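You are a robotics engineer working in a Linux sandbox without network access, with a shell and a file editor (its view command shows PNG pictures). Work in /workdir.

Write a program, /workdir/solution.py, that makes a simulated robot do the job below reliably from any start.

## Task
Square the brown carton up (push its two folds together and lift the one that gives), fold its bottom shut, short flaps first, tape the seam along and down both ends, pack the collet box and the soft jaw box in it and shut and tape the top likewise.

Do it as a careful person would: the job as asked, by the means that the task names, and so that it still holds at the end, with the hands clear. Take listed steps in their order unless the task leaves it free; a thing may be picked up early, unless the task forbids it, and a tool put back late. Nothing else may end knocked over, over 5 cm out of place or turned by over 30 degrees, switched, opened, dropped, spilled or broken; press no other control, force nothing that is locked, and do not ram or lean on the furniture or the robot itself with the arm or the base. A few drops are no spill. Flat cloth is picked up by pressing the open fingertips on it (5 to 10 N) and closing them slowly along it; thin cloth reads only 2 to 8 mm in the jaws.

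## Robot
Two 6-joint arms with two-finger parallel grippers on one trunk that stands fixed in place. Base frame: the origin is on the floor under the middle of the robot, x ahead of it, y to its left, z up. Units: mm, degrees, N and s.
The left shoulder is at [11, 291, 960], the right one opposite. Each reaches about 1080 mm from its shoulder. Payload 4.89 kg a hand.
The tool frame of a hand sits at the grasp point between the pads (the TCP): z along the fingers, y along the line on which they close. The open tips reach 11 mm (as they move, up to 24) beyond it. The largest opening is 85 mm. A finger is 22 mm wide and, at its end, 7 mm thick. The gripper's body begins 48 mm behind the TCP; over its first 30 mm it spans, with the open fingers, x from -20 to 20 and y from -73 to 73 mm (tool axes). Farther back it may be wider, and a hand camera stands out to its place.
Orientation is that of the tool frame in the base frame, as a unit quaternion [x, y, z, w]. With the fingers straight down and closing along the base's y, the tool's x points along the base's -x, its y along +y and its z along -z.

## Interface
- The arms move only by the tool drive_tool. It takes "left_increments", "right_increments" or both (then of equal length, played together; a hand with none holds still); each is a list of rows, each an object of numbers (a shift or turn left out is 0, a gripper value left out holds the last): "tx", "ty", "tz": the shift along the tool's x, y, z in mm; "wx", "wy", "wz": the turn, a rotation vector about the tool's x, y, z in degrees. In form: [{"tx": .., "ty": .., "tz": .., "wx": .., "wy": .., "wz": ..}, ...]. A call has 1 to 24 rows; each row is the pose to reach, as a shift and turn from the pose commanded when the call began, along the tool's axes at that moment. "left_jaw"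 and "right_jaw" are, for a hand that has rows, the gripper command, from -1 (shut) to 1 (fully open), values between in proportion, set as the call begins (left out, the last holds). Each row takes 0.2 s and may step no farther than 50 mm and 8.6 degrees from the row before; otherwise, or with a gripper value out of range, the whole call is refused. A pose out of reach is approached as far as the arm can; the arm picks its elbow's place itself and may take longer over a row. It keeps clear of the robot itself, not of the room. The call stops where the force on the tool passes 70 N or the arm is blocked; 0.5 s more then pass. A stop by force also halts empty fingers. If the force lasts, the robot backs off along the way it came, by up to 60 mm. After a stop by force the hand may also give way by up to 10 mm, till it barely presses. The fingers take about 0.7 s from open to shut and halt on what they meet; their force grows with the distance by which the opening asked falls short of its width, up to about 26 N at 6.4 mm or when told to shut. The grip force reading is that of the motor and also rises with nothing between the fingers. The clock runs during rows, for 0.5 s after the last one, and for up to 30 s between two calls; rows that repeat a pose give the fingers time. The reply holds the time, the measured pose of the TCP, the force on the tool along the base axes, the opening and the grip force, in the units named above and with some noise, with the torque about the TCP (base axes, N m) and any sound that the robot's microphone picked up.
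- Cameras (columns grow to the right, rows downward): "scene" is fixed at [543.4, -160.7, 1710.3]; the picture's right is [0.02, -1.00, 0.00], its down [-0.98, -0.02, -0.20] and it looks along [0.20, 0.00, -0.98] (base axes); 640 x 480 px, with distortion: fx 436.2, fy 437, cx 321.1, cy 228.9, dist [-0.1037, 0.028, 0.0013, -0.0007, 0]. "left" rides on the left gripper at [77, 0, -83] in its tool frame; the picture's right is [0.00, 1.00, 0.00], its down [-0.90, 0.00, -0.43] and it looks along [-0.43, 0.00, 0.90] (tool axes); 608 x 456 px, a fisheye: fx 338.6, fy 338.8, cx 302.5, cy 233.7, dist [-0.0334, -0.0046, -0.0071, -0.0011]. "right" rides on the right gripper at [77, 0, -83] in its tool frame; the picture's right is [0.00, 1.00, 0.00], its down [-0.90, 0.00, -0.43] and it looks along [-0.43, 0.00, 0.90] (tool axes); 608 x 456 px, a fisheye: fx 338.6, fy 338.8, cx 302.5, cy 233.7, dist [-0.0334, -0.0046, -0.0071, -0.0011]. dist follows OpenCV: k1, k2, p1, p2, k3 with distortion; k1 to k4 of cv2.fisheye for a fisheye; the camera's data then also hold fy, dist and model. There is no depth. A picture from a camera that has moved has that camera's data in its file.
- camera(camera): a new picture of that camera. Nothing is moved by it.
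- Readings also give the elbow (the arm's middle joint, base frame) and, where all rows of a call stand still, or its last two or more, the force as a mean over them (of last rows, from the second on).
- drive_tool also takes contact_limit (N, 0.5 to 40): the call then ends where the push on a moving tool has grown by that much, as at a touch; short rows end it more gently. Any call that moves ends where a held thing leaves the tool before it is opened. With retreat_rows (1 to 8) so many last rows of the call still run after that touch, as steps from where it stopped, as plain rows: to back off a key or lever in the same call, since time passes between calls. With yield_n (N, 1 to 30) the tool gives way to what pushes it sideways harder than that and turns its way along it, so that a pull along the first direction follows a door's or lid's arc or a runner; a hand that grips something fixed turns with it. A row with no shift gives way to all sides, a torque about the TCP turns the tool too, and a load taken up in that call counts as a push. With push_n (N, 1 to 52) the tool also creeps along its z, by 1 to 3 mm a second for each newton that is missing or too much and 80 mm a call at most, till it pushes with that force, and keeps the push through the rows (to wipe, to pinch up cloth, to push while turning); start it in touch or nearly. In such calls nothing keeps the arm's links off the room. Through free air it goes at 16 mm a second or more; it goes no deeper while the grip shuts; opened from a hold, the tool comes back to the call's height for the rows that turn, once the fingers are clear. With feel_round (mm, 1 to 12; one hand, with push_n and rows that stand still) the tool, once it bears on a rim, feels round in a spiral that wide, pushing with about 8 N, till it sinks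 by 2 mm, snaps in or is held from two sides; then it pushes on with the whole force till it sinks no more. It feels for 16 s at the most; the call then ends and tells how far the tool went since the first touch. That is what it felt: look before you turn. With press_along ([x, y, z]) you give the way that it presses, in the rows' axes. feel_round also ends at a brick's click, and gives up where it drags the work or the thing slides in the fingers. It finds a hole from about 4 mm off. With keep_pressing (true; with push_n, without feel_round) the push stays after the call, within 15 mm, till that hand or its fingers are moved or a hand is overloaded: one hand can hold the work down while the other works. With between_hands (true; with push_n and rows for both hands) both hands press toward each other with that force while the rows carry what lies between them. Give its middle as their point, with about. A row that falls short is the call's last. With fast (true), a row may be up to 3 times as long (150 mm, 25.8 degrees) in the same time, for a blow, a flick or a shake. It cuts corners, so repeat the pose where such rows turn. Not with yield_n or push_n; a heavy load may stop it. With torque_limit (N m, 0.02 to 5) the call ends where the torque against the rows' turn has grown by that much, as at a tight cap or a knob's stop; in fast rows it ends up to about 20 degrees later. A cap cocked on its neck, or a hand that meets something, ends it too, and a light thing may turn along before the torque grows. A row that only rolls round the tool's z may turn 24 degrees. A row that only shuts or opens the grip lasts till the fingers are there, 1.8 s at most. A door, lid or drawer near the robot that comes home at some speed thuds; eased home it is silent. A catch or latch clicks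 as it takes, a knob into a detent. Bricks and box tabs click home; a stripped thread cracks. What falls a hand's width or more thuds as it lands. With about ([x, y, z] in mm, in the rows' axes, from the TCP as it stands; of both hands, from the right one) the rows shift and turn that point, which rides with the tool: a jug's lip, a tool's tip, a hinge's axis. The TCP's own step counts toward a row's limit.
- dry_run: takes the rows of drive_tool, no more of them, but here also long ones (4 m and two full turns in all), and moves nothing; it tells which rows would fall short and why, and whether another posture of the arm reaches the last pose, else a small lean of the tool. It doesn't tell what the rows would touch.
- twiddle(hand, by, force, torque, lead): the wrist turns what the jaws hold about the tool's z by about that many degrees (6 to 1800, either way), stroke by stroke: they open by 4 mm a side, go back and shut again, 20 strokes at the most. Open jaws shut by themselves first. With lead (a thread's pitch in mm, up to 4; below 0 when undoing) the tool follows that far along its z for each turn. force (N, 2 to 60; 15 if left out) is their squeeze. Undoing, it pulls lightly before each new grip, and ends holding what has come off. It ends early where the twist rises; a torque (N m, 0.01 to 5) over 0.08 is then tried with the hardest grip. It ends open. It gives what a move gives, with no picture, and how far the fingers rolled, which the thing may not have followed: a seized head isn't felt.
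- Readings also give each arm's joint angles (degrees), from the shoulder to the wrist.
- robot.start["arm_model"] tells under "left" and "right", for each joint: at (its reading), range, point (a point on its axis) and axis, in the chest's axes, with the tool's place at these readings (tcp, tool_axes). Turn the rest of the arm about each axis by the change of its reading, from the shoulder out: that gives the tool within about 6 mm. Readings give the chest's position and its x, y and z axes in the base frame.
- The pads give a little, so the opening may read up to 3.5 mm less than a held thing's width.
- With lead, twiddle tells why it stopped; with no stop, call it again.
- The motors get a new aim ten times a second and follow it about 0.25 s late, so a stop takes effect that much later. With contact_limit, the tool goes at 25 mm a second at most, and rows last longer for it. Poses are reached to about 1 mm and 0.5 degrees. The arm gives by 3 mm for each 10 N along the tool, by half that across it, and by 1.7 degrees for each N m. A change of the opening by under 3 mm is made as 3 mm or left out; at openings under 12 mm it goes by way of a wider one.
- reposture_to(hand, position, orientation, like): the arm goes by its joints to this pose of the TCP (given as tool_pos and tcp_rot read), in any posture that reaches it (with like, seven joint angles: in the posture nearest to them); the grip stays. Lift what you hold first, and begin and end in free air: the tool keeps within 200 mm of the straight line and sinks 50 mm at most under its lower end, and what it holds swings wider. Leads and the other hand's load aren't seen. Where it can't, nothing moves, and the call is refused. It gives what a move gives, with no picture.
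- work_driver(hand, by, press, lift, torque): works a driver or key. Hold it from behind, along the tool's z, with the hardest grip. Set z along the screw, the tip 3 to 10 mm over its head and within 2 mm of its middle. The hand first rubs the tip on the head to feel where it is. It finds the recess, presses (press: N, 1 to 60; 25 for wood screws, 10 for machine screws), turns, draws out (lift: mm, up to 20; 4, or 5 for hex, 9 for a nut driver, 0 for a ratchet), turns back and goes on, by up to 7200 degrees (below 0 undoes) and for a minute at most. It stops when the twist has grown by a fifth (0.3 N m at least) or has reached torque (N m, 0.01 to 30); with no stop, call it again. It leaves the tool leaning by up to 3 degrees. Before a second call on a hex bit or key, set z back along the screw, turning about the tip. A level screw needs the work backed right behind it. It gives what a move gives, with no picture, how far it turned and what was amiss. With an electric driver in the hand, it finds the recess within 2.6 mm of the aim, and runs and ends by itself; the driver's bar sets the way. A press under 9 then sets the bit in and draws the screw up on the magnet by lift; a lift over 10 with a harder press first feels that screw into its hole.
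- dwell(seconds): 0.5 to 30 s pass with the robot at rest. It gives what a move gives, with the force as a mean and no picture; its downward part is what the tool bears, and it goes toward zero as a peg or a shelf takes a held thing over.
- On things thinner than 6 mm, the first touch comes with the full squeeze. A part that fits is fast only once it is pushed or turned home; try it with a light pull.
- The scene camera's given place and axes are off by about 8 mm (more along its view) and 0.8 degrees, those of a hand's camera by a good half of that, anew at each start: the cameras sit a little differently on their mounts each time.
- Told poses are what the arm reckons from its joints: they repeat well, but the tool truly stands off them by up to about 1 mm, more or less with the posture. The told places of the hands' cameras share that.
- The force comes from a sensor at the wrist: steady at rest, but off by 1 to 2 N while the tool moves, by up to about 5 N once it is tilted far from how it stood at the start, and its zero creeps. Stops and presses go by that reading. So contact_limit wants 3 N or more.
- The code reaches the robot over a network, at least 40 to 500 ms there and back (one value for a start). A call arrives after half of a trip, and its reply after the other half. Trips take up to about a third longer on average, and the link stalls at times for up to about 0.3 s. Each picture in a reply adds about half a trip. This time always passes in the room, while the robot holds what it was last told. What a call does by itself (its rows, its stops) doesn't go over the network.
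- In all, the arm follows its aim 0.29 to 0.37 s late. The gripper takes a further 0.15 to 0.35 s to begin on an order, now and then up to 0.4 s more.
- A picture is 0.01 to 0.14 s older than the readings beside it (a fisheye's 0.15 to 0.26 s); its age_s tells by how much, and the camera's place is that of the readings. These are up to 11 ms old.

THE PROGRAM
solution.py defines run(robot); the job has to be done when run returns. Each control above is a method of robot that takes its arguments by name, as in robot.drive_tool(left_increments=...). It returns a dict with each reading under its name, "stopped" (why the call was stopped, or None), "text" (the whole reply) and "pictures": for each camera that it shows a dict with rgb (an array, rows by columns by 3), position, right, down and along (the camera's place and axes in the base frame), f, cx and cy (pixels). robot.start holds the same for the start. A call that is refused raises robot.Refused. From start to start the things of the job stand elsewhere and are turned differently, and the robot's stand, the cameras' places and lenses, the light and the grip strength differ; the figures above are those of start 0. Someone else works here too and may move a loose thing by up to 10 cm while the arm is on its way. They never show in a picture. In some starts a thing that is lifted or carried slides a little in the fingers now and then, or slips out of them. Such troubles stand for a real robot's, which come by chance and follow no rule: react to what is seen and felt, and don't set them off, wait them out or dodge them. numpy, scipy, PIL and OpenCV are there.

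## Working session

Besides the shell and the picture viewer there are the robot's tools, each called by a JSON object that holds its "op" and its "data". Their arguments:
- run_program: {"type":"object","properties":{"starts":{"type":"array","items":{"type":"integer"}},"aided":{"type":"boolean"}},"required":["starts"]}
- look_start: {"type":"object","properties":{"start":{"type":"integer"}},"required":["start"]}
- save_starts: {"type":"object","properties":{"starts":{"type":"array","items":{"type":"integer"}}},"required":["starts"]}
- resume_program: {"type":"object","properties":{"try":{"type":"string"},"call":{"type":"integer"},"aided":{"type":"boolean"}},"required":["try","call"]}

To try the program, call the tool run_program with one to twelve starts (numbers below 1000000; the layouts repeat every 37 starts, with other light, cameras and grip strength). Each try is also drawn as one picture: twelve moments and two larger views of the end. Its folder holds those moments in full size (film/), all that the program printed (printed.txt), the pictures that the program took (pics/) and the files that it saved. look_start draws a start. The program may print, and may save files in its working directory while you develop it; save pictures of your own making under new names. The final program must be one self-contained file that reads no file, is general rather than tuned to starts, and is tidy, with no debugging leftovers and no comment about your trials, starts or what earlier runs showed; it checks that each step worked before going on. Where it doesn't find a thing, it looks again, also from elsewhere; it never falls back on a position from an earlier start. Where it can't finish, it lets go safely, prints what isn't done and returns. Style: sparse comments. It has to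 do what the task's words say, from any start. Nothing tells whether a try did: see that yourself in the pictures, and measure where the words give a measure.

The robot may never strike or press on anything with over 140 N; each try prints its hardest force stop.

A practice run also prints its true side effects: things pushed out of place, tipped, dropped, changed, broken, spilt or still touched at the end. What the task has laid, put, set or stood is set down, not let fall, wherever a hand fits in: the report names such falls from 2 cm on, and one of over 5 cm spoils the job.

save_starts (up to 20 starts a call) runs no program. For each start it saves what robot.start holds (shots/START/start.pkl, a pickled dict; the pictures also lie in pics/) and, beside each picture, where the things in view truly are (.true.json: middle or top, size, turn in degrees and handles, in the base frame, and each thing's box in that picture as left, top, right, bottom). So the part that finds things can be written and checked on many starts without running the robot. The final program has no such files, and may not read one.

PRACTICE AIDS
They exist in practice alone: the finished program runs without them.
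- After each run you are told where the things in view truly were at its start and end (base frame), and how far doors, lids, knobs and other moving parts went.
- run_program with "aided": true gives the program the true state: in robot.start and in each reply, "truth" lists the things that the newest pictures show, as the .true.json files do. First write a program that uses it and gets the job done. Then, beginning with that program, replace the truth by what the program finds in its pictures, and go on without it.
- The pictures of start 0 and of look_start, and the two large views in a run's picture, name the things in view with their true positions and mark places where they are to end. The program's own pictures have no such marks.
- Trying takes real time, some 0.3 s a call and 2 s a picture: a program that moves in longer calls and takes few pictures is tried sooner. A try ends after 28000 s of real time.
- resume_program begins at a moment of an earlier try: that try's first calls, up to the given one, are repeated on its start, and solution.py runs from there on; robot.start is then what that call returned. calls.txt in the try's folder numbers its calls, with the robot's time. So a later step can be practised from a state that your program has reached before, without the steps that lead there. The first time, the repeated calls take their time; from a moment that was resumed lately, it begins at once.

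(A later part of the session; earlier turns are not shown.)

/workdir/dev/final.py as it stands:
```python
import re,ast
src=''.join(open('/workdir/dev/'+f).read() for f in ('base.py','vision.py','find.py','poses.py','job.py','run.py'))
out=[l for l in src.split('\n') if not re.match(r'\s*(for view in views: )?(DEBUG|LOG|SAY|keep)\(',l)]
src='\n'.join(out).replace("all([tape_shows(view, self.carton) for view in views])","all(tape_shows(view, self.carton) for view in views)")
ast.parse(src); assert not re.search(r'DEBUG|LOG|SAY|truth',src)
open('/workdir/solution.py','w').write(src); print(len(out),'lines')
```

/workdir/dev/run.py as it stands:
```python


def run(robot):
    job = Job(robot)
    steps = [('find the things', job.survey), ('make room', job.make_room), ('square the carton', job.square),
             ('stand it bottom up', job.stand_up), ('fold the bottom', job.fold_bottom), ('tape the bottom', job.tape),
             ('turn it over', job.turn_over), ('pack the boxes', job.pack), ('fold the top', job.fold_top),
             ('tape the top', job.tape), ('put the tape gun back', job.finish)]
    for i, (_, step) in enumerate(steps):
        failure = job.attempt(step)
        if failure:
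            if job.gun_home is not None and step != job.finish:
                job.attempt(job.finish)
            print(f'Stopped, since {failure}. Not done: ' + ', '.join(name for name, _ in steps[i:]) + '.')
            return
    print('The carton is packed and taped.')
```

```bash
cd /workdir; python3 dev/final.py; python3 -m pyflakes solution.py 2>&1 | head; cat dev/vision.py dev/find.py
```

```text
1651 lines
python3.13: No module named pyflakes


# ---------------------------------------------------------------- pictures

TABLE, TABLE_DEPTH = 740., 700.
TABLE_COLOUR = np.array([104., 142., 177.])
COLOURS = {     # ranges of hue from, hue to, saturation from, saturation to
    'table': [(185, 240, .17, 1)], 'card': [(12, 50, .17, .56)], 'brown': [(12, 45, .17, 1), (45, 50, .17, .5)],
    'yellow': [(42, 100, .5, 1), (52, 100, .22, 1)], 'green': [(115, 180, .25, 1)],
    'red': [(-25, 12, .35, 1)], 'warm': [(-25, 47, .25, 1)]}


class View:
    """A picture, balanced on the table's colour, and its camera."""

    def __init__(self, name, picture, mounts):
        self.name, self.data, self.mounts = name, picture, mounts
        self.size = picture['rgb'].shape[1::-1]
        self.rgb = picture['rgb'].astype(np.float32) / 255
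        patch = self.sample(self.rgb, level_grid(np.array([650., 0., TABLE]), np.eye(3), 450, 450, 10))
        hue, saturation, value = cv2.split(cv2.cvtColor(patch, cv2.COLOR_RGB2HSV))
        blue = (hue > 180) & (hue < 240) & (saturation > .17)
        if blue.sum() > 40:
            blue &= value > .75 * np.percentile(value[blue], 85)
            self.rgb *= (TABLE_COLOUR / 255 / np.median(patch[blue], axis=0)).astype(np.float32)
        self.hsv = cv2.cvtColor(cv2.GaussianBlur(self.rgb, (0, 0), .6), cv2.COLOR_RGB2HSV)

    def frame(self):
        told = np.column_stack([self.data[k] for k in ('right', 'down', 'along')])
        mount = self.mounts[self.name]
        return self.data['position'] + told @ mount[:3], told @ Rotation.from_rotvec(mount[3:], degrees=True).as_matrix()

    def project(self, points):
        eye, R = self.frame()
        x, y, z = np.moveaxis((points - eye) @ R, -1, 0)
        c, k = self.data, self.data['dist']
        if c['model'] == 'fisheye':
            r = np.hypot(x, y) + 1e-9
            t = np.arctan2(r, z)
            t2 = np.minimum(t, 1.2) ** 2
            s = t * (1 + t2 * (k[0] + t2 * (k[1] + t2 * (k[2] + t2 * k[3])))) / r
            x, y = x * s, y * s
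        else:
            x, y = x / np.maximum(z, 1.), y / np.maximum(z, 1.)
            r2 = np.minimum(x * x + y * y, 1.8)
            s = 1 + r2 * (k[0] + r2 * (k[1] + r2 * k[4]))
            x, y = (x * s + 2 * k[2] * x * y + k[3] * (r2 + 2 * x * x),
                    y * s + k[2] * (r2 + 2 * y * y) + 2 * k[3] * x * y)
        return np.stack([c['f'] * x + c['cx'], c['fy'] * y + c['cy']], -1)

    def shows(self, points):
        q = self.project(points)
        return ((q > 2) & (q < np.array(self.size) - 3)).all(-1)

    def mask(self, colour):
        hue, saturation, value = cv2.split(self.hsv)
        within = [((hue - first) % 360 <= last - first) & (saturation >= least) & (saturation <= most)
                  for first, last, least, most in COLOURS[colour]]
        return (np.any(within, axis=0) & (value > (.3 if colour == 'table' else .16))).astype(np.float32)

    def sample(self, image, points):
        return pixels(image, self.project(points))


def pixels(image, q):
    q = q.astype(np.float32)
    flat = q.reshape(1, -1, 2) if q.ndim == 2 else q
    return cv2.remap(image, flat, None, cv2.INTER_LINEAR).reshape(q.shape[:-1] + image.shape[2:])


def level_grid(centre, R, half_x, half_y, step):
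    x, y = np.meshgrid(np.arange(-half_x, half_x + 1e-6, step), np.arange(-half_y, half_y + 1e-6, step))
    return centre + x[..., None] * R[:, 0] + y[..., None] * R[:, 1]


# ---------------------------------------------------------------- fitting shapes made of blocks

def blocks(parts):
    return tuple(np.array(column, float) for column in zip(*parts))


def hits(shape, eye, points):
    centres, Rs, halves = shape
    origin = np.einsum('mi,mij->mj', eye - centres, Rs)
    way = np.einsum('ni,mij->nmj', points - eye, Rs) + 1e-9
    a, b = (-halves - origin) / way, (halves - origin) / way
    return (np.minimum(a, b).max(-1) < np.maximum(a, b).min(-1)).any(-1)


def on_blocks(shape, index, local):
    centres, Rs, halves = shape
    return centres[index] + np.einsum('nij,nj->ni', Rs[index], local * halves[index])


def outline(view, shape, spacing):
    """Points of the blocks' edges on the outline in this view, and the way out of the shape at each."""
    index, local, along = [], [], []
    for i, half in enumerate(shape[2]):
        for k in range(3):
            n = int(2 * half[k] / spacing)
            for s in (np.arange(n) + .5) * 2 / max(n, 1) - 1:
                for corner in ((1, 1), (1, -1), (-1, 1), (-1, -1)):
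                    index.append(i)
                    local.append(np.insert(np.array(corner, float), k, s))
                    along.append(shape[1][i][:, k])
    index, local = np.array(index), np.array(local)
    eye = view.frame()[0]
    points = on_blocks(shape, index, local)
    out = np.cross(along, points - eye)
    out /= np.linalg.norm(out, axis=1, keepdims=True) + 1e-9
    covered = [hits(shape, eye, points + out * d) for d in (-5, -.3, .3, 5)]
    out[covered[2]] *= -1
    keep = (covered[0] == covered[1]) & (covered[2] == covered[3]) & (covered[1] != covered[2]) & view.shows(points)
    return index[keep], local[keep], np.array(along)[keep], out[keep]


def edges_near(view, field, points, along, out, reach):
    """Where the field falls through zero across each edge: pixels, normals, and which were found."""
    q = view.project(points)
    tangent, outward = view.project(points + along) - q, view.project(points + out) - q
    normal = tangent[:, ::-1] * [1, -1] / (np.linalg.norm(tangent, axis=1, keepdims=True) + 1e-9)
    scale = (normal * outward).sum(1)
    normal *= np.sign(scale)[:, None]
    span = max(2., reach * np.median(np.abs(scale)))
    t = np.arange(-span - 4, span + 4.01, .5)
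    profile = pixels(field, q[:, None] + t[:, None] * normal[:, None])
    i = np.arange(8, len(t) - 8)
    falls = ((profile[:, i] > 0) & (profile[:, i + 1] <= 0)
             & (sum(profile[:, i - d] for d in (3, 5, 7)) > 1.5) & (sum(profile[:, i + d] for d in (4, 6, 8)) < -1.5))
    best = i[np.where(falls, np.abs(t[i]), 1e3).argmin(1)]
    before, after = profile[np.arange(len(q)), best], profile[np.arange(len(q)), best + 1]
    shift = t[best] + .5 * before / np.maximum(before - after, 1e-6)
    wrong = (profile[:, len(t) // 2 - 7] < -.5) | (profile[:, len(t) // 2 + 7] > .5)
    return q + shift[:, None] * normal, normal, falls.any(1), wrong


def contrast(view, colour, ground):
    thing = view.mask(colour)
    return cv2.GaussianBlur(thing - (view.mask(ground) if ground else 1 - thing), (0, 0), .8)


def fit(views, model, guess, spread, colour, ground='table', cameras=(), spacing=10.):
    """Fits model(parameters) to its outline on the table, and with it the mounts of the named cameras.
    Returns the parameters, the count of outline points that agree, and the share that contradict."""
    fields = [contrast(view, colour, ground) for view in views]
    mounts, guess, n = views[0].mounts, np.array(guess, float), len(guess)
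    prior = np.concatenate([guess] + [np.zeros(6)] * len(cameras))
    sigma = np.concatenate([spread] + [np.array([4, 4, 5, .5, .5, .5]) * (2 if c == 'scene' else 1) for c in cameras])
    x = np.concatenate([guess] + [mounts[c] for c in cameras])
    found = []

    def misses(y):
        mounts.update({c: y[n + 6 * i:n + 6 * i + 6] for i, c in enumerate(cameras)})
        shape = model(y[:n])
        return np.concatenate([((view.project(on_blocks(shape, index, local)) - q) * normal).sum(1)
                               for view, index, local, q, normal in found])

    for reach, soft in ((24, 8.), (14, 4.), (8, 2.), (4, 1.), (3, .8)):
        shape, found, against = model(x[:n]), [], 0
        for view, field in zip(views, fields):
            index, local, along, out = outline(view, shape, spacing)
            if len(index):
                q, normal, ok, wrong = edges_near(view, field, on_blocks(shape, index, local), along, out, reach)
                found.append((view, index[ok], local[ok], q[ok], normal[ok]))
                against += wrong.sum()
        if sum(len(f[1]) for f in found) < 8:
            return guess, 0, 1.
        for _ in range(3):
            r = misses(x)
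            J = np.column_stack([(misses(x + d) - r) / .02 for d in np.eye(len(x)) * .02])
            w = .3 / (1 + (r / soft) ** 2)
            x = x - np.linalg.solve(J.T @ (J * w[:, None]) + np.diag(sigma ** -2.), J.T @ (w * r) + (x - prior) / sigma ** 2)
    agree = int((np.abs(misses(x)) < 1.5).sum())
    return x[:n], agree, against / (agree + against + 1e-9)


# ---------------------------------------------------------------- the things

LONG, WIDE, HIGH, BOARD, FLAP = 100., 70., 50.5, 3.5, 70.      # half inside sizes, board, flap length
ON_FLAPS, ON_BOTTOM, ON_SIDE = HIGH + FLAP, HIGH + 2.5, WIDE + BOARD      # heights of the carton's middle
FLOOR = 45.     # the inside floor below the carton's middle
BOXES = {'collet box': ('green', np.array([105., 48., 36.])), 'soft jaw box': ('yellow', np.array([90., 55., 40.]))}


def level(yaw):
    return turn(UP, yaw)


def carton_blocks(centre, R, corner=90., upper=(0, 0, 0, 0), lower=(0, 0, 0, 0)):
    """R holds the long way, the way across and the tube's axis. Flaps: near, right, far, left."""
    a, b, c = R.T
    slant = a * cosd(corner) + b * sind(corner)
    parts = []
    for i, (along, half, middle) in enumerate(((a, LONG, -slant * WIDE), (slant, WIDE, a * LONG),
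                                               (-a, LONG, slant * WIDE), (-slant, WIDE, -a * LONG))):
        out, height = np.cross(along, c), HIGH - 4 * (i % 2)
        middle = centre + middle + out * BOARD / 2
        parts.append((middle, np.column_stack([along, c, out]), (half, height, BOARD / 2)))
        for end, fold in ((c, upper[i]), (-c, lower[i])):
            way = end * cosd(fold) - out * sind(fold)
            parts.append((middle + end * height + way * FLAP / 2, np.column_stack([along, way, np.cross(along, way)]),
                          (half - 3, FLAP / 2, BOARD / 2)))
    return blocks(parts)


def lying_carton(x, y, yaw, corner, **flaps):
    """On a long wall, with the `upper` flaps on the near side."""
    a = heading(yaw)
    centre = np.array([x, y, TABLE + BOARD + WIDE * sind(corner)])
    return carton_blocks(centre, np.column_stack([a, UP, np.cross(a, UP)]), corner, **flaps)


class Carton(NamedTuple):
    xy: np.ndarray
    yaw: float
    turns: int = 0      # quarter turns since it lay flat
    corner: float = 2.
    upper: tuple = (0, 0, 0, 0)
    lower: tuple = (0, 0, 0, 0)

    @property
    def centre(self):
        return np.array([*self.xy, TABLE + (ON_SIDE, ON_FLAPS, ON_SIDE, ON_BOTTOM)[self.turns]])

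    @property
    def top(self):
        return self.centre[2] + (HIGH + FLAP * max(cosd(self.upper).max(), 0) if self.turns % 2 else ON_SIDE)

    @property
    def ways(self):
        """Along it to the right, and across it away from the robot."""
        return heading(self.yaw), heading(self.yaw + 90)

    def turned(self):
        swapped = self._replace(upper=self.lower, lower=self.upper) if self.turns % 2 else self
        return swapped._replace(turns=self.turns + 1)

    def shape(self, p):
        if self.turns % 2:
            return carton_blocks(np.array([*p[:2], self.centre[2]]), level(p[2]), p[3], p[4:], self.lower)
        return lying_carton(*p[:4], upper=p[4:], lower=self.lower)

    def fitted(self, views, spacing=10.):
        p, agree, against = fit(views, self.shape, [*self.xy, self.yaw, self.corner, *self.upper],
                                [40, 40, 15, 8, 12, 12, 12, 12], 'brown', spacing=spacing)
        return self._replace(xy=p[:2], yaw=p[2], corner=p[3], upper=tuple(p[4:])), agree, against


def box_blocks(x, y, yaw, size, floor):
    return blocks([((x, y, floor + size[2] / 2), level(yaw), size / 2)])


# The gun's frame: x from the handle to the nose, z along the roller, down as it lies.
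HUB, PLATE, ROLLER = np.array([36., -9., -24.]), np.array([36., 10., 30.]), np.array([143., 51., 0.])
HUB_RADIUS, ROLL_RADIUS, GRASP = 35.8, 53., np.array([-88., 18., 0.])
RESTS = {       # the ways it can lie: turn about the handle, rise of the nose, height
    'side': (180, 0, 29.), 'wrong side': (0, 0, 27.), 'roll': (90, 22, 48.), 'roller': (-90, 7, 45.)}


def disc(pose, centre, radius, half_thickness):
    p, R = pose
    return [(p + R @ centre, R @ level(k), (radius, radius * np.tan(np.radians(7.5)), half_thickness))
            for k in range(0, 180, 15)]


def lying_gun(x, y, yaw, rest='side'):
    roll, pitch, height = RESTS[rest]
    return np.array([x, y, TABLE + height]), level(yaw) @ turn([0, -1, 0], pitch) @ turn([1, 0, 0], roll)


def gun_blocks(pose):
    p, R = pose
    return blocks(disc(pose, HUB * [1, 1, 0], ROLL_RADIUS, 24.) + [(p + R @ GRASP, R, (62, 10, 15)), (p + R @ ROLLER, R, (11, 11, 24))])


# ---------------------------------------------------------------- finding things

CELL = 4.


def overhead(height):
    return level_grid(np.array([760., -40., TABLE + height]), np.eye(3), 680, 760, CELL)


def patches(mask, grid, close, shrink):
    """Outlines in base x, y of the patches of an overhead mask, the largest first."""
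    mask = mask.astype(np.uint8)
    for kind, size in ((cv2.MORPH_CLOSE, close), (cv2.MORPH_OPEN, shrink)):
        mask = cv2.morphologyEx(mask, kind, cv2.getStructuringElement(cv2.MORPH_ELLIPSE, (size, size)))
    outlines = [np.float32(c[:, 0] * CELL + grid[0, 0, :2])
                for c in cv2.findContours(mask, cv2.RETR_EXTERNAL, cv2.CHAIN_APPROX_NONE)[0]]
    return sorted(outlines, key=cv2.contourArea, reverse=True)


def rectangles(view, colour, height, least_area):
    """x, y, yaw of the long side, length and width of each patch of a colour."""
    grid = overhead(height)
    for patch in patches(view.sample(view.mask(colour), grid) > .5, grid, 3, 3)[:4]:
        if cv2.contourArea(patch) > least_area:
            (x, y), (length, width), yaw = cv2.minAreaRect(patch)
            yield (x, y, yaw, length, width) if length > width else (x, y, yaw + 90, width, length)


def flat_carton(p):
    return lying_carton(*p, 2.)


def slot_darkness(view, x, y, yaw):
    """How plainly the slots between the upper flaps show where this pose has them."""
    grid = level_grid(np.array([x, y, TABLE + 12]) + heading(yaw) * (40 - WIDE), level(yaw), 14, 110, 2)
    grid = grid[np.abs(np.arange(-110, 111, 2)) > 60]
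    value = view.sample(view.hsv[..., 2], grid)
    return np.mean(np.median(value, axis=1) - value[:, 3:-3].min(1))


def find_flat(view):
    for x, y, yaw, _, _ in rectangles(view, 'card', 10, 35000):
        (x, y, yaw), agree, against = fit([view], flat_carton, [x, y, yaw], [50, 50, 20], 'brown')
        guess = max((x, y, yaw), (x, y, yaw + 180), key=lambda p: slot_darkness(view, *p))
        pose, agree, against = fit([view], flat_carton, guess, [50, 50, 20], 'brown')
        if agree > 30 and against < .45:
            return Carton(pose[:2], wrap(pose[2]))


def find_opened(view):
    """Roughly where the opened carton stands."""
    return next((np.array(r[:2]) for r in rectangles(view, 'brown', 90, 20000)), None)


def box_inside(view, name, carton):
    """How far along the carton's floor a box lies from the middle, if it shows there."""
    colour, size = BOXES[name]
    grid = level_grid(carton.centre + UP * (size[2] - FLOOR), level(carton.yaw), LONG, WIDE, 2)
    seen = view.sample(view.mask(colour), grid) > .5
    if seen.sum() * 4 > .4 * size[1] * size[2]:
        return np.median(np.nonzero(seen)[1]) * 2 - LONG


def tape_shows(view, carton):
    """Whether the tape shows along this hand's half of the seam and down its end."""
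    out, across = carton.ways[0] * SIDES[view.name], heading(carton.yaw + carton.corner)
    points = carton.centre + UP * ON_BOTTOM + np.array(
        [out * s for s in range(10, 91, 20)] + [out * (LONG + BOARD) - UP * s for s in (13, 30, 50)])
    saturation = view.sample(view.hsv[..., 1], points[:, None] + np.arange(-56, 57, 2)[:, None] * across)
    beside = np.median(np.hstack([saturation[:, :11], saturation[:, -11:]]), axis=1)
    LOG(None, 'taped', (np.median(saturation[:, 20:-20], axis=1) - beside) * 100)
    return (np.median(saturation[:, 20:-20], axis=1) > beside + .1).all()


def find_box(view, name, floor=TABLE, ground='table'):
    """x, y, yaw and the size as it lies."""
    colour, size = BOXES[name]
    for x, y, yaw, _, _ in rectangles(view, colour, 25, 1500):
        fits = [(fit([view], lambda p: box_blocks(*p, s, floor), [x, y, yaw], [50, 50, 20], colour, ground, spacing=5.), s)
                for s in (size, size[[0, 2, 1]])]
        (pose, agree, against), lying = max(fits, key=lambda f: f[0][1] * (1 - f[0][2]) * (1.15 if f[1] is size else 1))
        if agree > 28 and against < .2:
            return pose, lying


def find_gun(view):
    """x, y, yaw, and what it rests on."""
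    fits = []
    for x, y, way, length, width in rectangles(view, 'red', 35, 1500):
        for yaw, rest in product((way, way + 180), RESTS) if length > 1.5 * width else ():
            guess = [x, y] - (lying_gun(0, 0, yaw, rest)[1] @ GRASP)[:2]
            pose, agree, against = fit([view], lambda p: gun_blocks(lying_gun(*p, rest)), [*guess, yaw], [50, 50, 20], 'warm')
            if agree > 18 and against < .35:
                fits.append((agree * (1 - against), np.array([*pose[:2], wrap(pose[2])]), rest))
    return max(fits, key=lambda f: f[0])[1:] if fits else None


def find_table(view):
    """The outlines of the table top and of the leaflet that stands on it."""
    grid = overhead(0)
    _, saturation, value = cv2.split(view.sample(view.hsv, grid))
    blue = (view.sample(view.mask('table'), grid) > .5) & (np.abs(saturation - .43) < .11) & (np.abs(value - .67) < .15)
    top = patches(blue | (view.sample(view.mask('brown'), grid) > .5), grid, 3, 9)
    if top and cv2.contourArea(top[0]) > 1.5e5:
        seen = np.vstack(patches(blue & filled(top[0], grid), grid, 1, 9))
        white = patches((saturation < .2) & (value > .6) & filled(cv2.convexHull(seen), grid), grid, 5, 3)
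        return squared_off(seen), cv2.convexHull(white[0]) if white else None


def squared_off(seen):
    """The table's rectangle, from the outline of the part in sight and its front edge."""
    def on_front_edge(R):
        depth = seen @ R[:, 1]
        return (depth < depth.min() + 2 * CELL).sum()
    R = max((level(WORK_YAW + skew)[:2, :2] for skew in range(-20, 21)), key=on_front_edge)
    (left, front), (right, back) = (seen @ R).min(0), (seen @ R).max(0)
    back = min(back, front + TABLE_DEPTH)
    return np.float32(np.array([[left, front], [right, front], [right, back], [left, back]]) @ R.T)


def filled(outline_xy, grid):
    return cv2.fillPoly(np.zeros(grid.shape[:2], np.uint8), [np.int32((outline_xy - grid[0, 0, :2]) / CELL)], 1) > 0


def inside(outline_xy, point):
    """How far a point lies inside an outline; negative outside."""
    return cv2.pointPolygonTest(outline_xy, (float(point[0]), float(point[1])), True)
```

```bash
cd /workdir; python3 - <<'E'
import ast,re
src=open('solution.py').read()
t=ast.parse(src)
names=set()
for n in ast.walk(t):
    if isinstance(n,(ast.FunctionDef,ast.ClassDef)): names.add(n.name)
    elif isinstance(n,ast.Name) and isinstance(n.ctx,ast.Store): names.add(n.id)
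    elif isinstance(n,ast.Attribute) and isinstance(n.ctx,ast.Store): names.add(n.attr)
for k in sorted(names):
    if len(re.findall(r'\b'+k+r'\b',src))<2: print('unused',k)
# locals assigned but never read
for f in ast.walk(t):
    if isinstance(f,ast.FunctionDef):
        st={n.id for n in ast.walk(f) if isinstance(n,ast.Name) and isinstance(n.ctx,ast.Store)}
        ld={n.id for n in ast.walk(f) if isinstance(n,ast.Name) and isinstance(n.ctx,ast.Load)}
        for k in st-ld-{'_'}: print(f.name,'local unused',k)
        for a in f.args.args:
            if a.arg not in ld and a.arg!='self': print(f.name,'arg unused',a.arg)
print(max(len(l) for l in src.split('\n')))
E
grep -n "#" solution.py | grep -v -- "-----" | cut -c1-170; cp solution.py dev/final_065.py
```

```text
see_grip local unused against
136
13:TIP = 23.5          # shut fingertips beyond the TCP
277:COLOURS = {     # ranges of hue from, hue to, saturation from, saturation to
449:LONG, WIDE, HIGH, BOARD, FLAP = 100., 70., 50.5, 3.5, 70.      # half inside sizes, board, flap length
450:ON_FLAPS, ON_BOTTOM, ON_SIDE = HIGH + FLAP, HIGH + 2.5, WIDE + BOARD      # heights of the carton's middle
451:FLOOR = 45.     # the inside floor below the carton's middle
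486:    turns: int = 0      # quarter turns since it lay flat
523:# The gun's frame: x from the handle to the nose, z along the roller, down as it lies.
526:RESTS = {       # the ways it can lie: turn about the handle, rise of the nose, height
676:WORK_YAW, TURN_YAW = -45., -72.         # how the carton lies for folding and taping, and for turning
677:BEST_SPOT = np.array([690., -40.])      # where both arms have most room
678:SET_TIME = 7.       # seconds for a bent crease to take its set
680:HOLDS = ((0, LONG, 50), (0, LONG, 62), (-90, WIDE, 62))    # turn, half span, slope of the fingers
681:SPRING = .58        # the share of its bend that a crease keeps
756:        self.hold = None    # the left hand's pose while it holds the carton down
822:        self.move((wall - 7, -7, 24), (wall - 7, -22, 24))      # the roller would catch on the wall's upper edge
826:        for angle, gap in ((56, .5), (60, -1), (63, -2)):       # tips the blade onto the wall
1364:        self.shut(120, 120)     # farther would meet the boxes
```

{"op": "run_program", "data": {"starts": [312,313,314,315,316,317,318,319,320,321,322,323]}}

```text
start 312: the program ran to its end; ended at 1235 s after 447 calls; force stops 0; side effects: none; picture: runs/065_start312/film.png
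truly, at the start (base frame, mm): brown carton middle [797.0, -132.0, 742.0], turned -50.0 degrees; collet box middle [610.0, 23.0, 758.0], turned -132.0 degrees; brown carton inside top [763.0, -161.0, 813.0], turned -50.0 degrees; soft jaw box middle [808.0, 167.0, 760.0], turned -14.0 degrees; brown carton back bottom flap middle [822.0, -294.0, 751.0], turned to 0.0 degrees (shut 90.0, open 0.0); brown carton right bottom flap middle [844.0, -315.0, 744.0], turned to -0.0 degrees (shut 90.0, open 0.0); brown carton front bottom flap middle [731.0, -188.0, 742.0], turned to 0.0 degrees (shut 90.0, open 0.0); brown carton left bottom flap middle [715.0, -162.0, 748.0], turned to 0.0 degrees (shut 90.0, open 0.0); brown carton back wall middle [888.0, -239.0, 751.0], turned to 178.0 degrees (shut 90.0, open 0.0); brown carton left wall middle [778.0, -109.0, 748.0], turned to 2.0 degrees (shut 90.0, open 0.0); brown carton back top flap middle [954.0, -183.0, 751.0], turned to 0.0 degrees (shut 90.0, open 0.0)
truly, at the end (base frame, mm): brown carton middle [749.0, 23.0, 792.0], turned -45.0 degrees
truly, parts that move: brown carton back bottom flap turns from 90 (shut) to 0 (open) degrees: 0 at the start, 0 to 90.4 on the way, 90 at the end; brown carton right bottom flap turns from 90 (shut) to 0 (open) degrees: -0 at the start, -0 to 152 on the way, 89.7 at the end; brown carton front bottom flap turns from 90 (shut) to 0 (open) degrees: 0 at the start, 0 to 90.4 on the way, 90 at the end; brown carton left bottom flap turns from 90 (shut) to 0 (open) degrees: 0 at the start, 0 to 147.8 on the way, 89.7 at the end; brown carton back wall turns from 90 (shut) to 0 (open) degrees: 178 at the start, 45 to 178 on the way, 92.3 at the end; brown carton left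 wall turns from 90 (shut) to 0 (open) degrees: 2 at the start, 2 to 135 on the way, 87.7 at the end; brown carton back top flap turns from 90 (shut) to 0 (open) degrees: 0 at the start, -49.6 to 90.3 on the way, 90 at the end; brown carton left top flap turns from 90 (shut) to 0 (open) degrees: 0 at the start, 0 to 117 on the way, 89.9 at the end
The carton is packed and taped.

start 313: the program ran to its end; ended at 976 s after 405 calls; force stops 0; side effects: none; picture: runs/065_start313/film.png
truly, at the start (base frame, mm): brown carton middle [718.0, 11.0, 742.0], turned -45.0 degrees; collet box middle [460.0, 163.0, 758.0], turned 17.0 degrees; brown carton inside top [686.0, -21.0, 813.0], turned -45.0 degrees; soft jaw box middle [651.0, 279.0, 760.0], turned 53.0 degrees; brown carton back bottom flap middle [756.0, -149.0, 751.0], turned to 0.0 degrees (shut 90.0, open 0.0); brown carton front bottom flap middle [657.0, -50.0, 742.0], turned to 0.0 degrees (shut 90.0, open 0.0); brown carton left top flap middle [755.0, 90.0, 748.0], turned to 0.0 degrees (shut 90.0, open 0.0); brown carton left bottom flap middle [638.0, -26.0, 748.0], turned to 0.0 degrees (shut 90.0, open 0.0); brown carton back wall middle [817.0, -88.0, 751.0], turned to 178.0 degrees (shut 90.0, open 0.0); brown carton front top flap middle [779.0, 72.0, 742.0], turned to 0.0 degrees (shut 90.0, open 0.0); brown carton left wall middle [696.0, 32.0, 748.0], turned to 2.0 degrees (shut 90.0, open 0.0); leaflet middle [1003.0, 197.0, 873.0], turned -45.0 degrees; brown carton back top flap middle [878.0, -27.0, 751.0], turned to 0.0 degrees (shut 90.0, open 0.0); red tape gun middle [1004.0, -235.0, 769.0], turned 55.0 degrees
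truly, at the end (base frame, mm): brown carton middle [741.0, 29.0, 792.0], turned -45.0 degrees
truly, parts that move: brown carton back bottom flap turns from 90 (shut) to 0 (open) degrees: 0 at the start, 0 to 90.3 on the way, 90 at the end; brown carton front bottom flap turns from 90 (shut) to 0 (open) degrees: 0 at the start, 0 to 90.4 on the way, 90 at the end; brown carton left top flap turns from 90 (shut) to 0 (open) degrees: 0 at the start, 0 to 115.6 on the way, 89.7 at the end; brown carton left bottom flap turns from 90 (shut) to 0 (open) degrees: 0 at the start, 0 to 151.8 on the way, 89.7 at the end; brown carton back wall turns from 90 (shut) to 0 (open) degrees: 178 at the start, 45 to 178 on the way, 92.5 at the end; brown carton front top flap turns from 90 (shut) to 0 (open) degrees: 0 at the start, -41.2 to 89.9 on the way, 89.9 at the end; brown carton left wall turns from 90 (shut) to 0 (open) degrees: 2 at the start, 2 to 135 on the way, 87.5 at the end; brown carton back top flap turns from 90 (shut) to 0 (open) degrees: 0 at the start, -48.5 to 90.1 on the way, 89.8 at the end
The carton is packed and taped.

start 314: the program ran to its end; ended at 1113 s after 448 calls; force stops 0; side effects: none; picture: runs/065_start314/film.png
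truly, at the start (base frame, mm): brown carton middle [782.0, -153.0, 742.0], turned -67.0 degrees; collet box middle [547.0, -38.0, 758.0], turned -147.0 degrees; brown carton inside top [740.0, -170.0, 813.0], turned -67.0 degrees; soft jaw box middle [540.0, 91.0, 760.0], turned 36.0 degrees; brown carton back bottom flap middle [756.0, -315.0, 751.0], turned to 0.0 degrees (shut 90.0, open 0.0); brown carton front bottom flap middle [702.0, -186.0, 742.0], turned to 0.0 degrees (shut 90.0, open 0.0); brown carton left bottom flap middle [694.0, -157.0, 748.0], turned to 0.0 degrees (shut 90.0, open 0.0); brown carton back wall middle [836.0, -282.0, 751.0], turned to 178.0 degrees (shut 90.0, open 0.0); brown carton left wall middle [770.0, -125.0, 748.0], turned to 2.0 degrees (shut 90.0, open 0.0); brown carton back top flap middle [915.0, -249.0, 751.0], turned to 0.0 degrees (shut 90.0, open 0.0); brown carton left top flap middle [846.0, -93.0, 748.0], turned to 0.0 degrees (shut 90.0, open 0.0); brown carton front top flap middle [861.0, -120.0, 742.0], turned to 0.0 degrees (shut 90.0, open 0.0)
truly, at the end (base frame, mm): brown carton middle [644.0, -32.0, 792.0], turned -44.0 degrees
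truly, parts that move: brown carton back bottom flap turns from 90 (shut) to 0 (open) degrees: 0 at the start, 0 to 90.4 on the way, 90 at the end; brown carton front bottom flap turns from 90 (shut) to 0 (open) degrees: 0 at the start, 0 to 90.4 on the way, 90 at the end; brown carton left bottom flap turns from 90 (shut) to 0 (open) degrees: 0 at the start, 0 to 151 on the way, 89.7 at the end; brown carton back wall turns from 90 (shut) to 0 (open) degrees: 178 at the start, 45 to 178 on the way, 92.1 at the end; brown carton left wall turns from 90 (shut) to 0 (open) degrees: 2 at the start, 2 to 135 on the way, 87.9 at the end; brown carton back top flap turns from 90 (shut) to 0 (open) degrees: 0 at the start, -42.1 to 90.3 on the way, 90.1 at the end; brown carton left top flap turns from 90 (shut) to 0 (open) degrees: 0 at the start, 0 to 116.9 on the way, 89.9 at the end; brown carton front top flap turns from 90 (shut) to 0 (open) degrees: 0 at the start, -49.7 to 90.3 on the way, 90.2 at the end
The carton is packed and taped.

start 315: the program ran to its end; ended at 1054 s after 432 calls; force stops 0; side effects: none; picture: runs/065_start315/film.png
truly, at the start (base frame, mm): brown carton middle [699.0, -109.0, 742.0], turned -67.0 degrees; collet box middle [488.0, 60.0, 758.0], turned -138.0 degrees; brown carton inside top [658.0, -127.0, 813.0], turned -67.0 degrees; soft jaw box middle [664.0, 155.0, 760.0], turned -66.0 degrees; brown carton back bottom flap middle [676.0, -272.0, 751.0], turned to 0.0 degrees (shut 90.0, open 0.0); brown carton back wall middle [755.0, -237.0, 751.0], turned to 178.0 degrees (shut 90.0, open 0.0); brown carton left wall middle [687.0, -81.0, 748.0], turned to 2.0 degrees (shut 90.0, open 0.0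); brown carton left top flap middle [763.0, -48.0, 748.0], turned to 0.0 degrees (shut 90.0, open 0.0); brown carton front bottom flap middle [620.0, -143.0, 742.0], turned to 0.0 degrees (shut 90.0, open 0.0); brown carton left bottom flap middle [612.0, -114.0, 748.0], turned to 0.0 degrees (shut 90.0, open 0.0); brown carton back top flap middle [834.0, -203.0, 751.0], turned to 0.0 degrees (shut 90.0, open 0.0); brown carton front top flap middle [778.0, -75.0, 742.0], turned to 0.0 degrees (shut 90.0, open 0.0)
truly, at the end (base frame, mm): brown carton middle [686.0, -43.0, 792.0], turned -45.0 degrees
truly, parts that move: brown carton back bottom flap turns from 90 (shut) to 0 (open) degrees: 0 at the start, 0 to 90.4 on the way, 90 at the end; brown carton back wall turns from 90 (shut) to 0 (open) degrees: 178 at the start, 45 to 178 on the way, 91.9 at the end; brown carton left wall turns from 90 (shut) to 0 (open) degrees: 2 at the start, 2 to 135 on the way, 88.1 at the end; brown carton left top flap turns from 90 (shut) to 0 (open) degrees: 0 at the start, 0 to 117.2 on the way, 89.9 at the end; brown carton front bottom flap turns from 90 (shut) to 0 (open) degrees: 0 at the start, 0 to 90.4 on the way, 90 at the end; brown carton left bottom flap turns from 90 (shut) to 0 (open) degrees: 0 at the start, 0 to 153.1 on the way, 89.7 at the end; brown carton back top flap turns from 90 (shut) to 0 (open) degrees: 0 at the start, -48.5 to 90.3 on the way, 90.1 at the end; brown carton front top flap turns from 90 (shut) to 0 (open) degrees: 0 at the start, -43.9 to 90.3 on the way, 90.2 at the end
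The carton is packed and taped.

start 316: the program ran to its end; ended at 946 s after 413 calls; force stops 0; side effects: none; picture: runs/065_start316/film.png
truly, at the start (base frame, mm): brown carton middle [718.0, -131.0, 742.0], turned -45.0 degrees; collet box middle [503.0, 51.0, 758.0], turned 139.0 degrees; brown carton inside top [686.0, -162.0, 813.0], turned -45.0 degrees; soft jaw box middle [669.0, 106.0, 760.0], turned 47.0 degrees; brown carton left bottom flap middle [638.0, -168.0, 748.0], turned to 0.0 degrees (shut 90.0, open 0.0); brown carton front bottom flap middle [657.0, -192.0, 742.0], turned to 0.0 degrees (shut 90.0, open 0.0); brown carton left top flap middle [755.0, -51.0, 748.0], turned to 0.0 degrees (shut 90.0, open 0.0); brown carton left wall middle [696.0, -110.0, 748.0], turned to 2.0 degrees (shut 90.0, open 0.0); brown carton front top flap middle [779.0, -70.0, 742.0], turned to 0.0 degrees (shut 90.0, open 0.0); brown carton back bottom flap middle [756.0, -291.0, 751.0], turned to 0.0 degrees (shut 90.0, open 0.0)
truly, at the end (base frame, mm): brown carton middle [709.0, -23.0, 792.0], turned -46.0 degrees
truly, parts that move: brown carton left bottom flap turns from 90 (shut) to 0 (open) degrees: 0 at the start, 0 to 154.6 on the way, 89.7 at the end; brown carton front bottom flap turns from 90 (shut) to 0 (open) degrees: 0 at the start, 0 to 90.4 on the way, 90 at the end; brown carton left top flap turns from 90 (shut) to 0 (open) degrees: 0 at the start, 0 to 117.6 on the way, 89.7 at the end; brown carton left wall turns from 90 (shut) to 0 (open) degrees: 2 at the start, 2 to 135 on the way, 88.2 at the end; brown carton front top flap turns from 90 (shut) to 0 (open) degrees: 0 at the start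, -42 to 90 on the way, 89.9 at the end; brown carton back bottom flap turns from 90 (shut) to 0 (open) degrees: 0 at the start, 0 to 90.3 on the way, 90 at the end; brown carton back wall turns from 90 (shut) to 0 (open) degrees: 178 at the start, 45 to 178 on the way, 91.8 at the end; brown carton back top flap turns from 90 (shut) to 0 (open) degrees: 0 at the start, -48.7 to 90.3 on the way, 90 at the end
The carton is packed and taped.

start 317: the program ran to its end; ended at 1092 s after 448 calls; force stops 0; side effects: none; picture: runs/065_start317/film.png
truly, at the start (base frame, mm): brown carton middle [736.0, -145.0, 742.0], turned -18.0 degrees; collet box middle [632.0, 62.0, 758.0], turned 97.0 degrees; brown carton inside top [723.0, -188.0, 813.0], turned -18.0 degrees; soft jaw box middle [789.0, 63.0, 760.0], turned 143.0 degrees; brown carton back bottom flap middle [843.0, -270.0, 751.0], turned to 0.0 degrees (shut 90.0, open 0.0); brown carton front bottom flap middle [710.0, -228.0, 742.0], turned to 0.0 degrees (shut 90.0, open 0.0); brown carton left bottom flap middle [683.0, -215.0, 748.0], turned to 0.0 degrees (shut 90.0, open 0.0); brown carton back wall middle [870.0, -188.0, 751.0], turned to 178.0 degrees (shut 90.0, open 0.0); brown carton left wall middle [708.0, -136.0, 748.0], turned to 2.0 degrees (shut 90.0, open 0.0); brown carton left top flap middle [733.0, -58.0, 748.0], turned to 0.0 degrees (shut 90.0, open 0.0); brown carton back top flap middle [896.0, -106.0, 751.0], turned to 0.0 degrees (shut 90.0, open 0.0); brown carton front top flap middle [763.0, -63.0, 742.0], turned to 0.0 degrees (shut 90.0, open 0.0)
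truly, at the end (base frame, mm): brown carton middle [731.0, -12.0, 792.0], turned -44.0 degrees
truly, parts that move: brown carton back bottom flap turns from 90 (shut) to 0 (open) degrees: 0 at the start, 0 to 90.4 on the way, 90 at the end; brown carton front bottom flap turns from 90 (shut) to 0 (open) degrees: 0 at the start, 0 to 90.4 on the way, 90 at the end; brown carton left bottom flap turns from 90 (shut) to 0 (open) degrees: 0 at the start, 0 to 148.2 on the way, 89.7 at the end; brown carton back wall turns from 90 (shut) to 0 (open) degrees: 178 at the start, 45 to 178 on the way, 92.1 at the end; brown carton left wall turns from 90 (shut) to 0 (open) degrees: 2 at the start, 2 to 135 on the way, 87.9 at the end; brown carton left top flap turns from 90 (shut) to 0 (open) degrees: 0 at the start, 0 to 117.1 on the way, 89.7 at the end; brown carton back top flap turns from 90 (shut) to 0 (open) degrees: 0 at the start, -49.9 to 90.1 on the way, 89.8 at the end; brown carton front top flap turns from 90 (shut) to 0 (open) degrees: 0 at the start, -41.9 to 90.1 on the way, 90 at the end
The carton is packed and taped.

start 318: the program ran to its end; ended at 998 s after 410 calls; force stops 0; side effects: none; picture: runs/065_start318/film.png
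truly, at the start (base frame, mm): brown carton middle [814.0, -1.0, 742.0], turned -67.0 degrees; collet box middle [589.0, 45.0, 758.0], turned 159.0 degrees; brown carton inside top [773.0, -19.0, 813.0], turned -67.0 degrees; soft jaw box middle [714.0, 211.0, 760.0], turned 108.0 degrees; brown carton front bottom flap middle [735.0, -35.0, 742.0], turned to 0.0 degrees (shut 90.0, open 0.0); brown carton left bottom flap middle [726.0, -6.0, 748.0], turned to 0.0 degrees (shut 90.0, open 0.0); brown carton back bottom flap middle [790.0, -163.0, 751.0], turned to 0.0 degrees (shut 90.0, open 0.0)
truly, at the end (base frame, mm): brown carton middle [736.0, 5.0, 792.0], turned -45.0 degrees
truly, parts that move: brown carton front bottom flap turns from 90 (shut) to 0 (open) degrees: 0 at the start, 0 to 90.4 on the way, 90 at the end; brown carton left bottom flap turns from 90 (shut) to 0 (open) degrees: 0 at the start, 0 to 146.6 on the way, 89.7 at the end; brown carton back bottom flap turns from 90 (shut) to 0 (open) degrees: 0 at the start, 0 to 90.4 on the way, 90 at the end; brown carton left wall turns from 90 (shut) to 0 (open) degrees: 2 at the start, 2 to 135 on the way, 88.3 at the end; brown carton back wall turns from 90 (shut) to 0 (open) degrees: 178 at the start, 45 to 178 on the way, 91.7 at the end; brown carton left top flap turns from 90 (shut) to 0 (open) degrees: 0 at the start, 0 to 116.5 on the way, 89.9 at the end; brown carton front top flap turns from 90 (shut) to 0 (open) degrees: 0 at the start, -49.7 to 90.3 on the way, 90.2 at the end; brown carton back top flap turns from 90 (shut) to 0 (open) degrees: 0 at the start, -40.6 to 90.3 on the way, 90.1 at the end
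The carton is packed and taped.

start 319: the program ran to its end; ended at 1046 s after 420 calls; force stops 0; side effects: none; picture: runs/065_start319/film.png
truly, at the start (base frame, mm): brown carton middle [691.0, -64.0, 742.0], turned -49.0 degrees; collet box middle [563.0, 67.0, 758.0], turned 111.0 degrees; brown carton inside top [658.0, -93.0, 813.0], turned -49.0 degrees; soft jaw box middle [600.0, 187.0, 760.0], turned 109.0 degrees; brown carton back bottom flap middle [719.0, -226.0, 751.0], turned to 0.0 degrees (shut 90.0, open 0.0); brown carton front bottom flap middle [627.0, -120.0, 742.0], turned to 0.0 degrees (shut 90.0, open 0.0); brown carton left bottom flap middle [610.0, -95.0, 748.0], turned to 0.0 degrees (shut 90.0, open 0.0); brown carton back wall middle [784.0, -169.0, 751.0], turned to 178.0 degrees (shut 90.0, open 0.0); brown carton left wall middle [672.0, -41.0, 748.0], turned to 2.0 degrees (shut 90.0, open 0.0); brown carton left top flap middle [734.0, 13.0, 748.0], turned to 0.0 degrees (shut 90.0, open 0.0); brown carton back top flap middle [849.0, -112.0, 751.0], turned to 0.0 degrees (shut 90.0, open 0.0); brown carton front top flap middle [756.0, -7.0, 742.0], turned to 0.0 degrees (shut 90.0, open 0.0); leaflet middle [898.0, 135.0, 873.0], turned -42.0 degrees
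truly, at the end (base frame, mm): brown carton middle [711.0, -35.0, 792.0], turned -46.0 degrees
truly, parts that move: brown carton back bottom flap turns from 90 (shut) to 0 (open) degrees: 0 at the start, 0 to 90.3 on the way, 90 at the end; brown carton front bottom flap turns from 90 (shut) to 0 (open) degrees: 0 at the start, 0 to 90.4 on the way, 90 at the end; brown carton left bottom flap turns from 90 (shut) to 0 (open) degrees: 0 at the start, 0 to 150.8 on the way, 89.7 at the end; brown carton back wall turns from 90 (shut) to 0 (open) degrees: 178 at the start, 45 to 178 on the way, 91.9 at the end; brown carton left wall turns from 90 (shut) to 0 (open) degrees: 2 at the start, 2 to 135 on the way, 88.1 at the end; brown carton left top flap turns from 90 (shut) to 0 (open) degrees: 0 at the start, 0 to 116.8 on the way, 89.8 at the end; brown carton back top flap turns from 90 (shut) to 0 (open) degrees: 0 at the start, -40.5 to 90.3 on the way, 90 at the end; brown carton front top flap turns from 90 (shut) to 0 (open) degrees: 0 at the start, -50.4 to 90.2 on the way, 90.1 at the end
The carton is packed and taped.

start 320: the program ran to its end; ended at 1188 s after 472 calls; force stops 0; side effects: none; picture: runs/065_start320/film.png
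truly, at the start (base frame, mm): brown carton middle [824.0, -95.0, 742.0], turned -45.0 degrees; collet box middle [670.0, 4.0, 758.0], turned 146.0 degrees; brown carton inside top [792.0, -127.0, 813.0], turned -45.0 degrees; soft jaw box middle [788.0, 119.0, 760.0], turned 46.0 degrees; brown carton back bottom flap middle [862.0, -255.0, 751.0], turned to 0.0 degrees (shut 90.0, open 0.0); brown carton front bottom flap middle [763.0, -157.0, 742.0], turned to 0.0 degrees (shut 90.0, open 0.0); brown carton left bottom flap middle [744.0, -132.0, 748.0], turned to 0.0 degrees (shut 90.0, open 0.0); brown carton left top flap middle [861.0, -16.0, 748.0], turned to 0.0 degrees (shut 90.0, open 0.0); brown carton left wall middle [802.0, -74.0, 748.0], turned to 2.0 degrees (shut 90.0, open 0.0)
truly, at the end (base frame, mm): brown carton middle [745.0, 12.0, 792.0], turned -44.0 degrees
truly, parts that move: brown carton back bottom flap turns from 90 (shut) to 0 (open) degrees: 0 at the start, 0 to 90.4 on the way, 90 at the end; brown carton front bottom flap turns from 90 (shut) to 0 (open) degrees: 0 at the start, 0 to 90.4 on the way, 90 at the end; brown carton left bottom flap turns from 90 (shut) to 0 (open) degrees: 0 at the start, 0 to 152.4 on the way, 89.7 at the end; brown carton left top flap turns from 90 (shut) to 0 (open) degrees: 0 at the start, 0 to 116.8 on the way, 89.9 at the end; brown carton left wall turns from 90 (shut) to 0 (open) degrees: 2 at the start, 2 to 135 on the way, 88.1 at the end; brown carton front top flap turns from 90 (shut) to 0 (open) degrees: 0 at the start, -47.6 to 90.3 on the way, 90.3 at the end; brown carton back wall turns from 90 (shut) to 0 (open) degrees: 178 at the start, 45 to 178 on the way, 91.9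 at the end; brown carton back top flap turns from 90 (shut) to 0 (open) degrees: 0 at the start, -44.4 to 90.3 on the way, 90.1 at the end
The carton is packed and taped.

start 321: the program ran to its end; ended at 1083 s after 470 calls; force stops 0; side effects: none; picture: runs/065_start321/film.png
truly, at the start (base frame, mm): brown carton middle [753.0, -166.0, 742.0], turned -45.0 degrees; collet box middle [573.0, -124.0, 758.0], turned 37.0 degrees; brown carton inside top [722.0, -198.0, 813.0], turned -45.0 degrees; soft jaw box middle [515.0, 46.0, 760.0], turned 132.0 degrees; brown carton left bottom flap middle [673.0, -203.0, 748.0], turned to 0.0 degrees (shut 90.0, open 0.0); brown carton front bottom flap middle [692.0, -227.0, 742.0], turned to 0.0 degrees (shut 90.0, open 0.0); brown carton left top flap middle [790.0, -87.0, 748.0], turned to 0.0 degrees (shut 90.0, open 0.0); brown carton left wall middle [732.0, -145.0, 748.0], turned to 2.0 degrees (shut 90.0, open 0.0); brown carton back bottom flap middle [791.0, -326.0, 751.0], turned to 0.0 degrees (shut 90.0, open 0.0); brown carton front top flap middle [814.0, -105.0, 742.0], turned to 0.0 degrees (shut 90.0, open 0.0)
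truly, at the end (base frame, mm): brown carton middle [697.0, -36.0, 792.0], turned -44.0 degrees
truly, parts that move: brown carton left bottom flap turns from 90 (shut) to 0 (open) degrees: 0 at the start, 0 to 149.7 on the way, 89.7 at the end; brown carton front bottom flap turns from 90 (shut) to 0 (open) degrees: 0 at the start, 0 to 90.3 on the way, 90 at the end; brown carton left top flap turns from 90 (shut) to 0 (open) degrees: 0 at the start, 0 to 116.3 on the way, 89.9 at the end; brown carton left wall turns from 90 (shut) to 0 (open) degrees: 2 at the start, 2 to 135 on the way, 88.1 at the end; brown carton back bottom flap turns from 90 (shut) to 0 (open) degrees: 0 at the start, 0 to 90.3 on the way, 90 at the end; brown carton front top flap turns from 90 (shut) to 0 (open) degrees: 0 at the start, -49.4 to 90.3 on the way, 90.2 at the end; brown carton back wall turns from 90 (shut) to 0 (open) degrees: 178 at the start, 45 to 178 on the way, 91.9 at the end; brown carton back top flap turns from 90 (shut) to 0 (open) degrees: 0 at the start, -40.7 to 90.3 on the way, 90.1 at the end
The carton is packed and taped.

start 322: the program ran to its end; ended at 1045 s after 427 calls; force stops 0; side effects: none; picture: runs/065_start322/film.png
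truly, at the start (base frame, mm): brown carton middle [718.0, -202.0, 742.0], turned -45.0 degrees; collet box middle [470.0, -45.0, 758.0], turned 3.0 degrees; brown carton inside top [686.0, -233.0, 813.0], turned -45.0 degrees; soft jaw box middle [636.0, 85.0, 760.0], turned 75.0 degrees; brown carton back bottom flap middle [756.0, -362.0, 751.0], turned to 0.0 degrees (shut 90.0, open 0.0); brown carton front bottom flap middle [657.0, -263.0, 742.0], turned to 0.0 degrees (shut 90.0, open 0.0); brown carton left bottom flap middle [638.0, -239.0, 748.0], turned to 0.0 degrees (shut 90.0, open 0.0); brown carton back wall middle [817.0, -300.0, 751.0], turned to 178.0 degrees (shut 90.0, open 0.0); brown carton left top flap middle [755.0, -122.0, 748.0], turned to 0.0 degrees (shut 90.0, open 0.0); brown carton left wall middle [696.0, -180.0, 748.0], turned to 2.0 degrees (shut 90.0, open 0.0)
truly, at the end (base frame, mm): brown carton middle [658.0, -57.0, 792.0], turned -44.0 degrees
truly, parts that move: brown carton back bottom flap turns from 90 (shut) to 0 (open) degrees: 0 at the start, 0 to 90.4 on the way, 90 at the end; brown carton front bottom flap turns from 90 (shut) to 0 (open) degrees: 0 at the start, 0 to 90.4 on the way, 90 at the end; brown carton left bottom flap turns from 90 (shut) to 0 (open) degrees: 0 at the start, 0 to 152.2 on the way, 89.7 at the end; brown carton back wall turns from 90 (shut) to 0 (open) degrees: 178 at the start, 45 to 178 on the way, 92.2 at the end; brown carton left top flap turns from 90 (shut) to 0 (open) degrees: 0 at the start, 0 to 116.5 on the way, 89.9 at the end; brown carton left wall turns from 90 (shut) to 0 (open) degrees: 2 at the start, 2 to 135 on the way, 87.8 at the end; brown carton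 front top flap turns from 90 (shut) to 0 (open) degrees: 0 at the start, -49.9 to 90.3 on the way, 90.2 at the end; brown carton back top flap turns from 90 (shut) to 0 (open) degrees: 0 at the start, -41.9 to 90.3 on the way, 90.1 at the end
The carton is packed and taped.

start 323: the program ran to its end; ended at 1030 s after 431 calls; force stops 0; side effects: none; picture: runs/065_start323/film.png
truly, at the start (base frame, mm): brown carton middle [801.0, -7.0, 742.0], turned -47.0 degrees; collet box middle [603.0, 211.0, 758.0], turned -97.0 degrees; brown carton inside top [769.0, -38.0, 813.0], turned -47.0 degrees; soft jaw box middle [746.0, 283.0, 760.0], turned 82.0 degrees; brown carton left bottom flap middle [721.0, -42.0, 748.0], turned to 0.0 degrees (shut 90.0, open 0.0); brown carton front bottom flap middle [738.0, -66.0, 742.0], turned to 0.0 degrees (shut 90.0, open 0.0); brown carton back bottom flap middle [834.0, -168.0, 751.0], turned to 0.0 degrees (shut 90.0, open 0.0); brown carton right bottom flap middle [857.0, -188.0, 744.0], turned to -0.0 degrees (shut 90.0, open 0.0); brown carton left wall middle [781.0, 15.0, 748.0], turned to 2.0 degrees (shut 90.0, open 0.0); brown carton back wall middle [897.0, -109.0, 751.0], turned to 178.0 degrees (shut 90.0, open 0.0); brown carton right wall middle [918.0, -131.0, 744.0], turned to 2.0 degrees (shut 90.0, open 0.0)
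truly, at the end (base frame, mm): brown carton middle [749.0, 21.0, 792.0], turned -45.0 degrees
truly, parts that move: brown carton left bottom flap turns from 90 (shut) to 0 (open) degrees: 0 at the start, 0 to 149.3 on the way, 89.7 at the end; brown carton front bottom flap turns from 90 (shut) to 0 (open) degrees: 0 at the start, 0 to 90.3 on the way, 90 at the end; brown carton back bottom flap turns from 90 (shut) to 0 (open) degrees: 0 at the start, 0 to 90.3 on the way, 90 at the end; brown carton right bottom flap turns from 90 (shut) to 0 (open) degrees: -0 at the start, -0 to 150.1 on the way, 89.7 at the end; brown carton left wall turns from 90 (shut) to 0 (open) degrees: 2 at the start, 2 to 135 on the way, 88 at the end; brown carton back wall turns from 90 (shut) to 0 (open) degrees: 178 at the start, 45 to 178 on the way, 92 at the end; brown carton right wall turns from 90 (shut) to 0 (open) degrees: 2 at the start, 2 to 135 on the way, 88 at the end; brown carton left top flap turns from 90 (shut) to 0 (open) degrees: 0 at the start, 0 to 116.9 on the way, 89.7 at the end
The carton is packed and taped.
```

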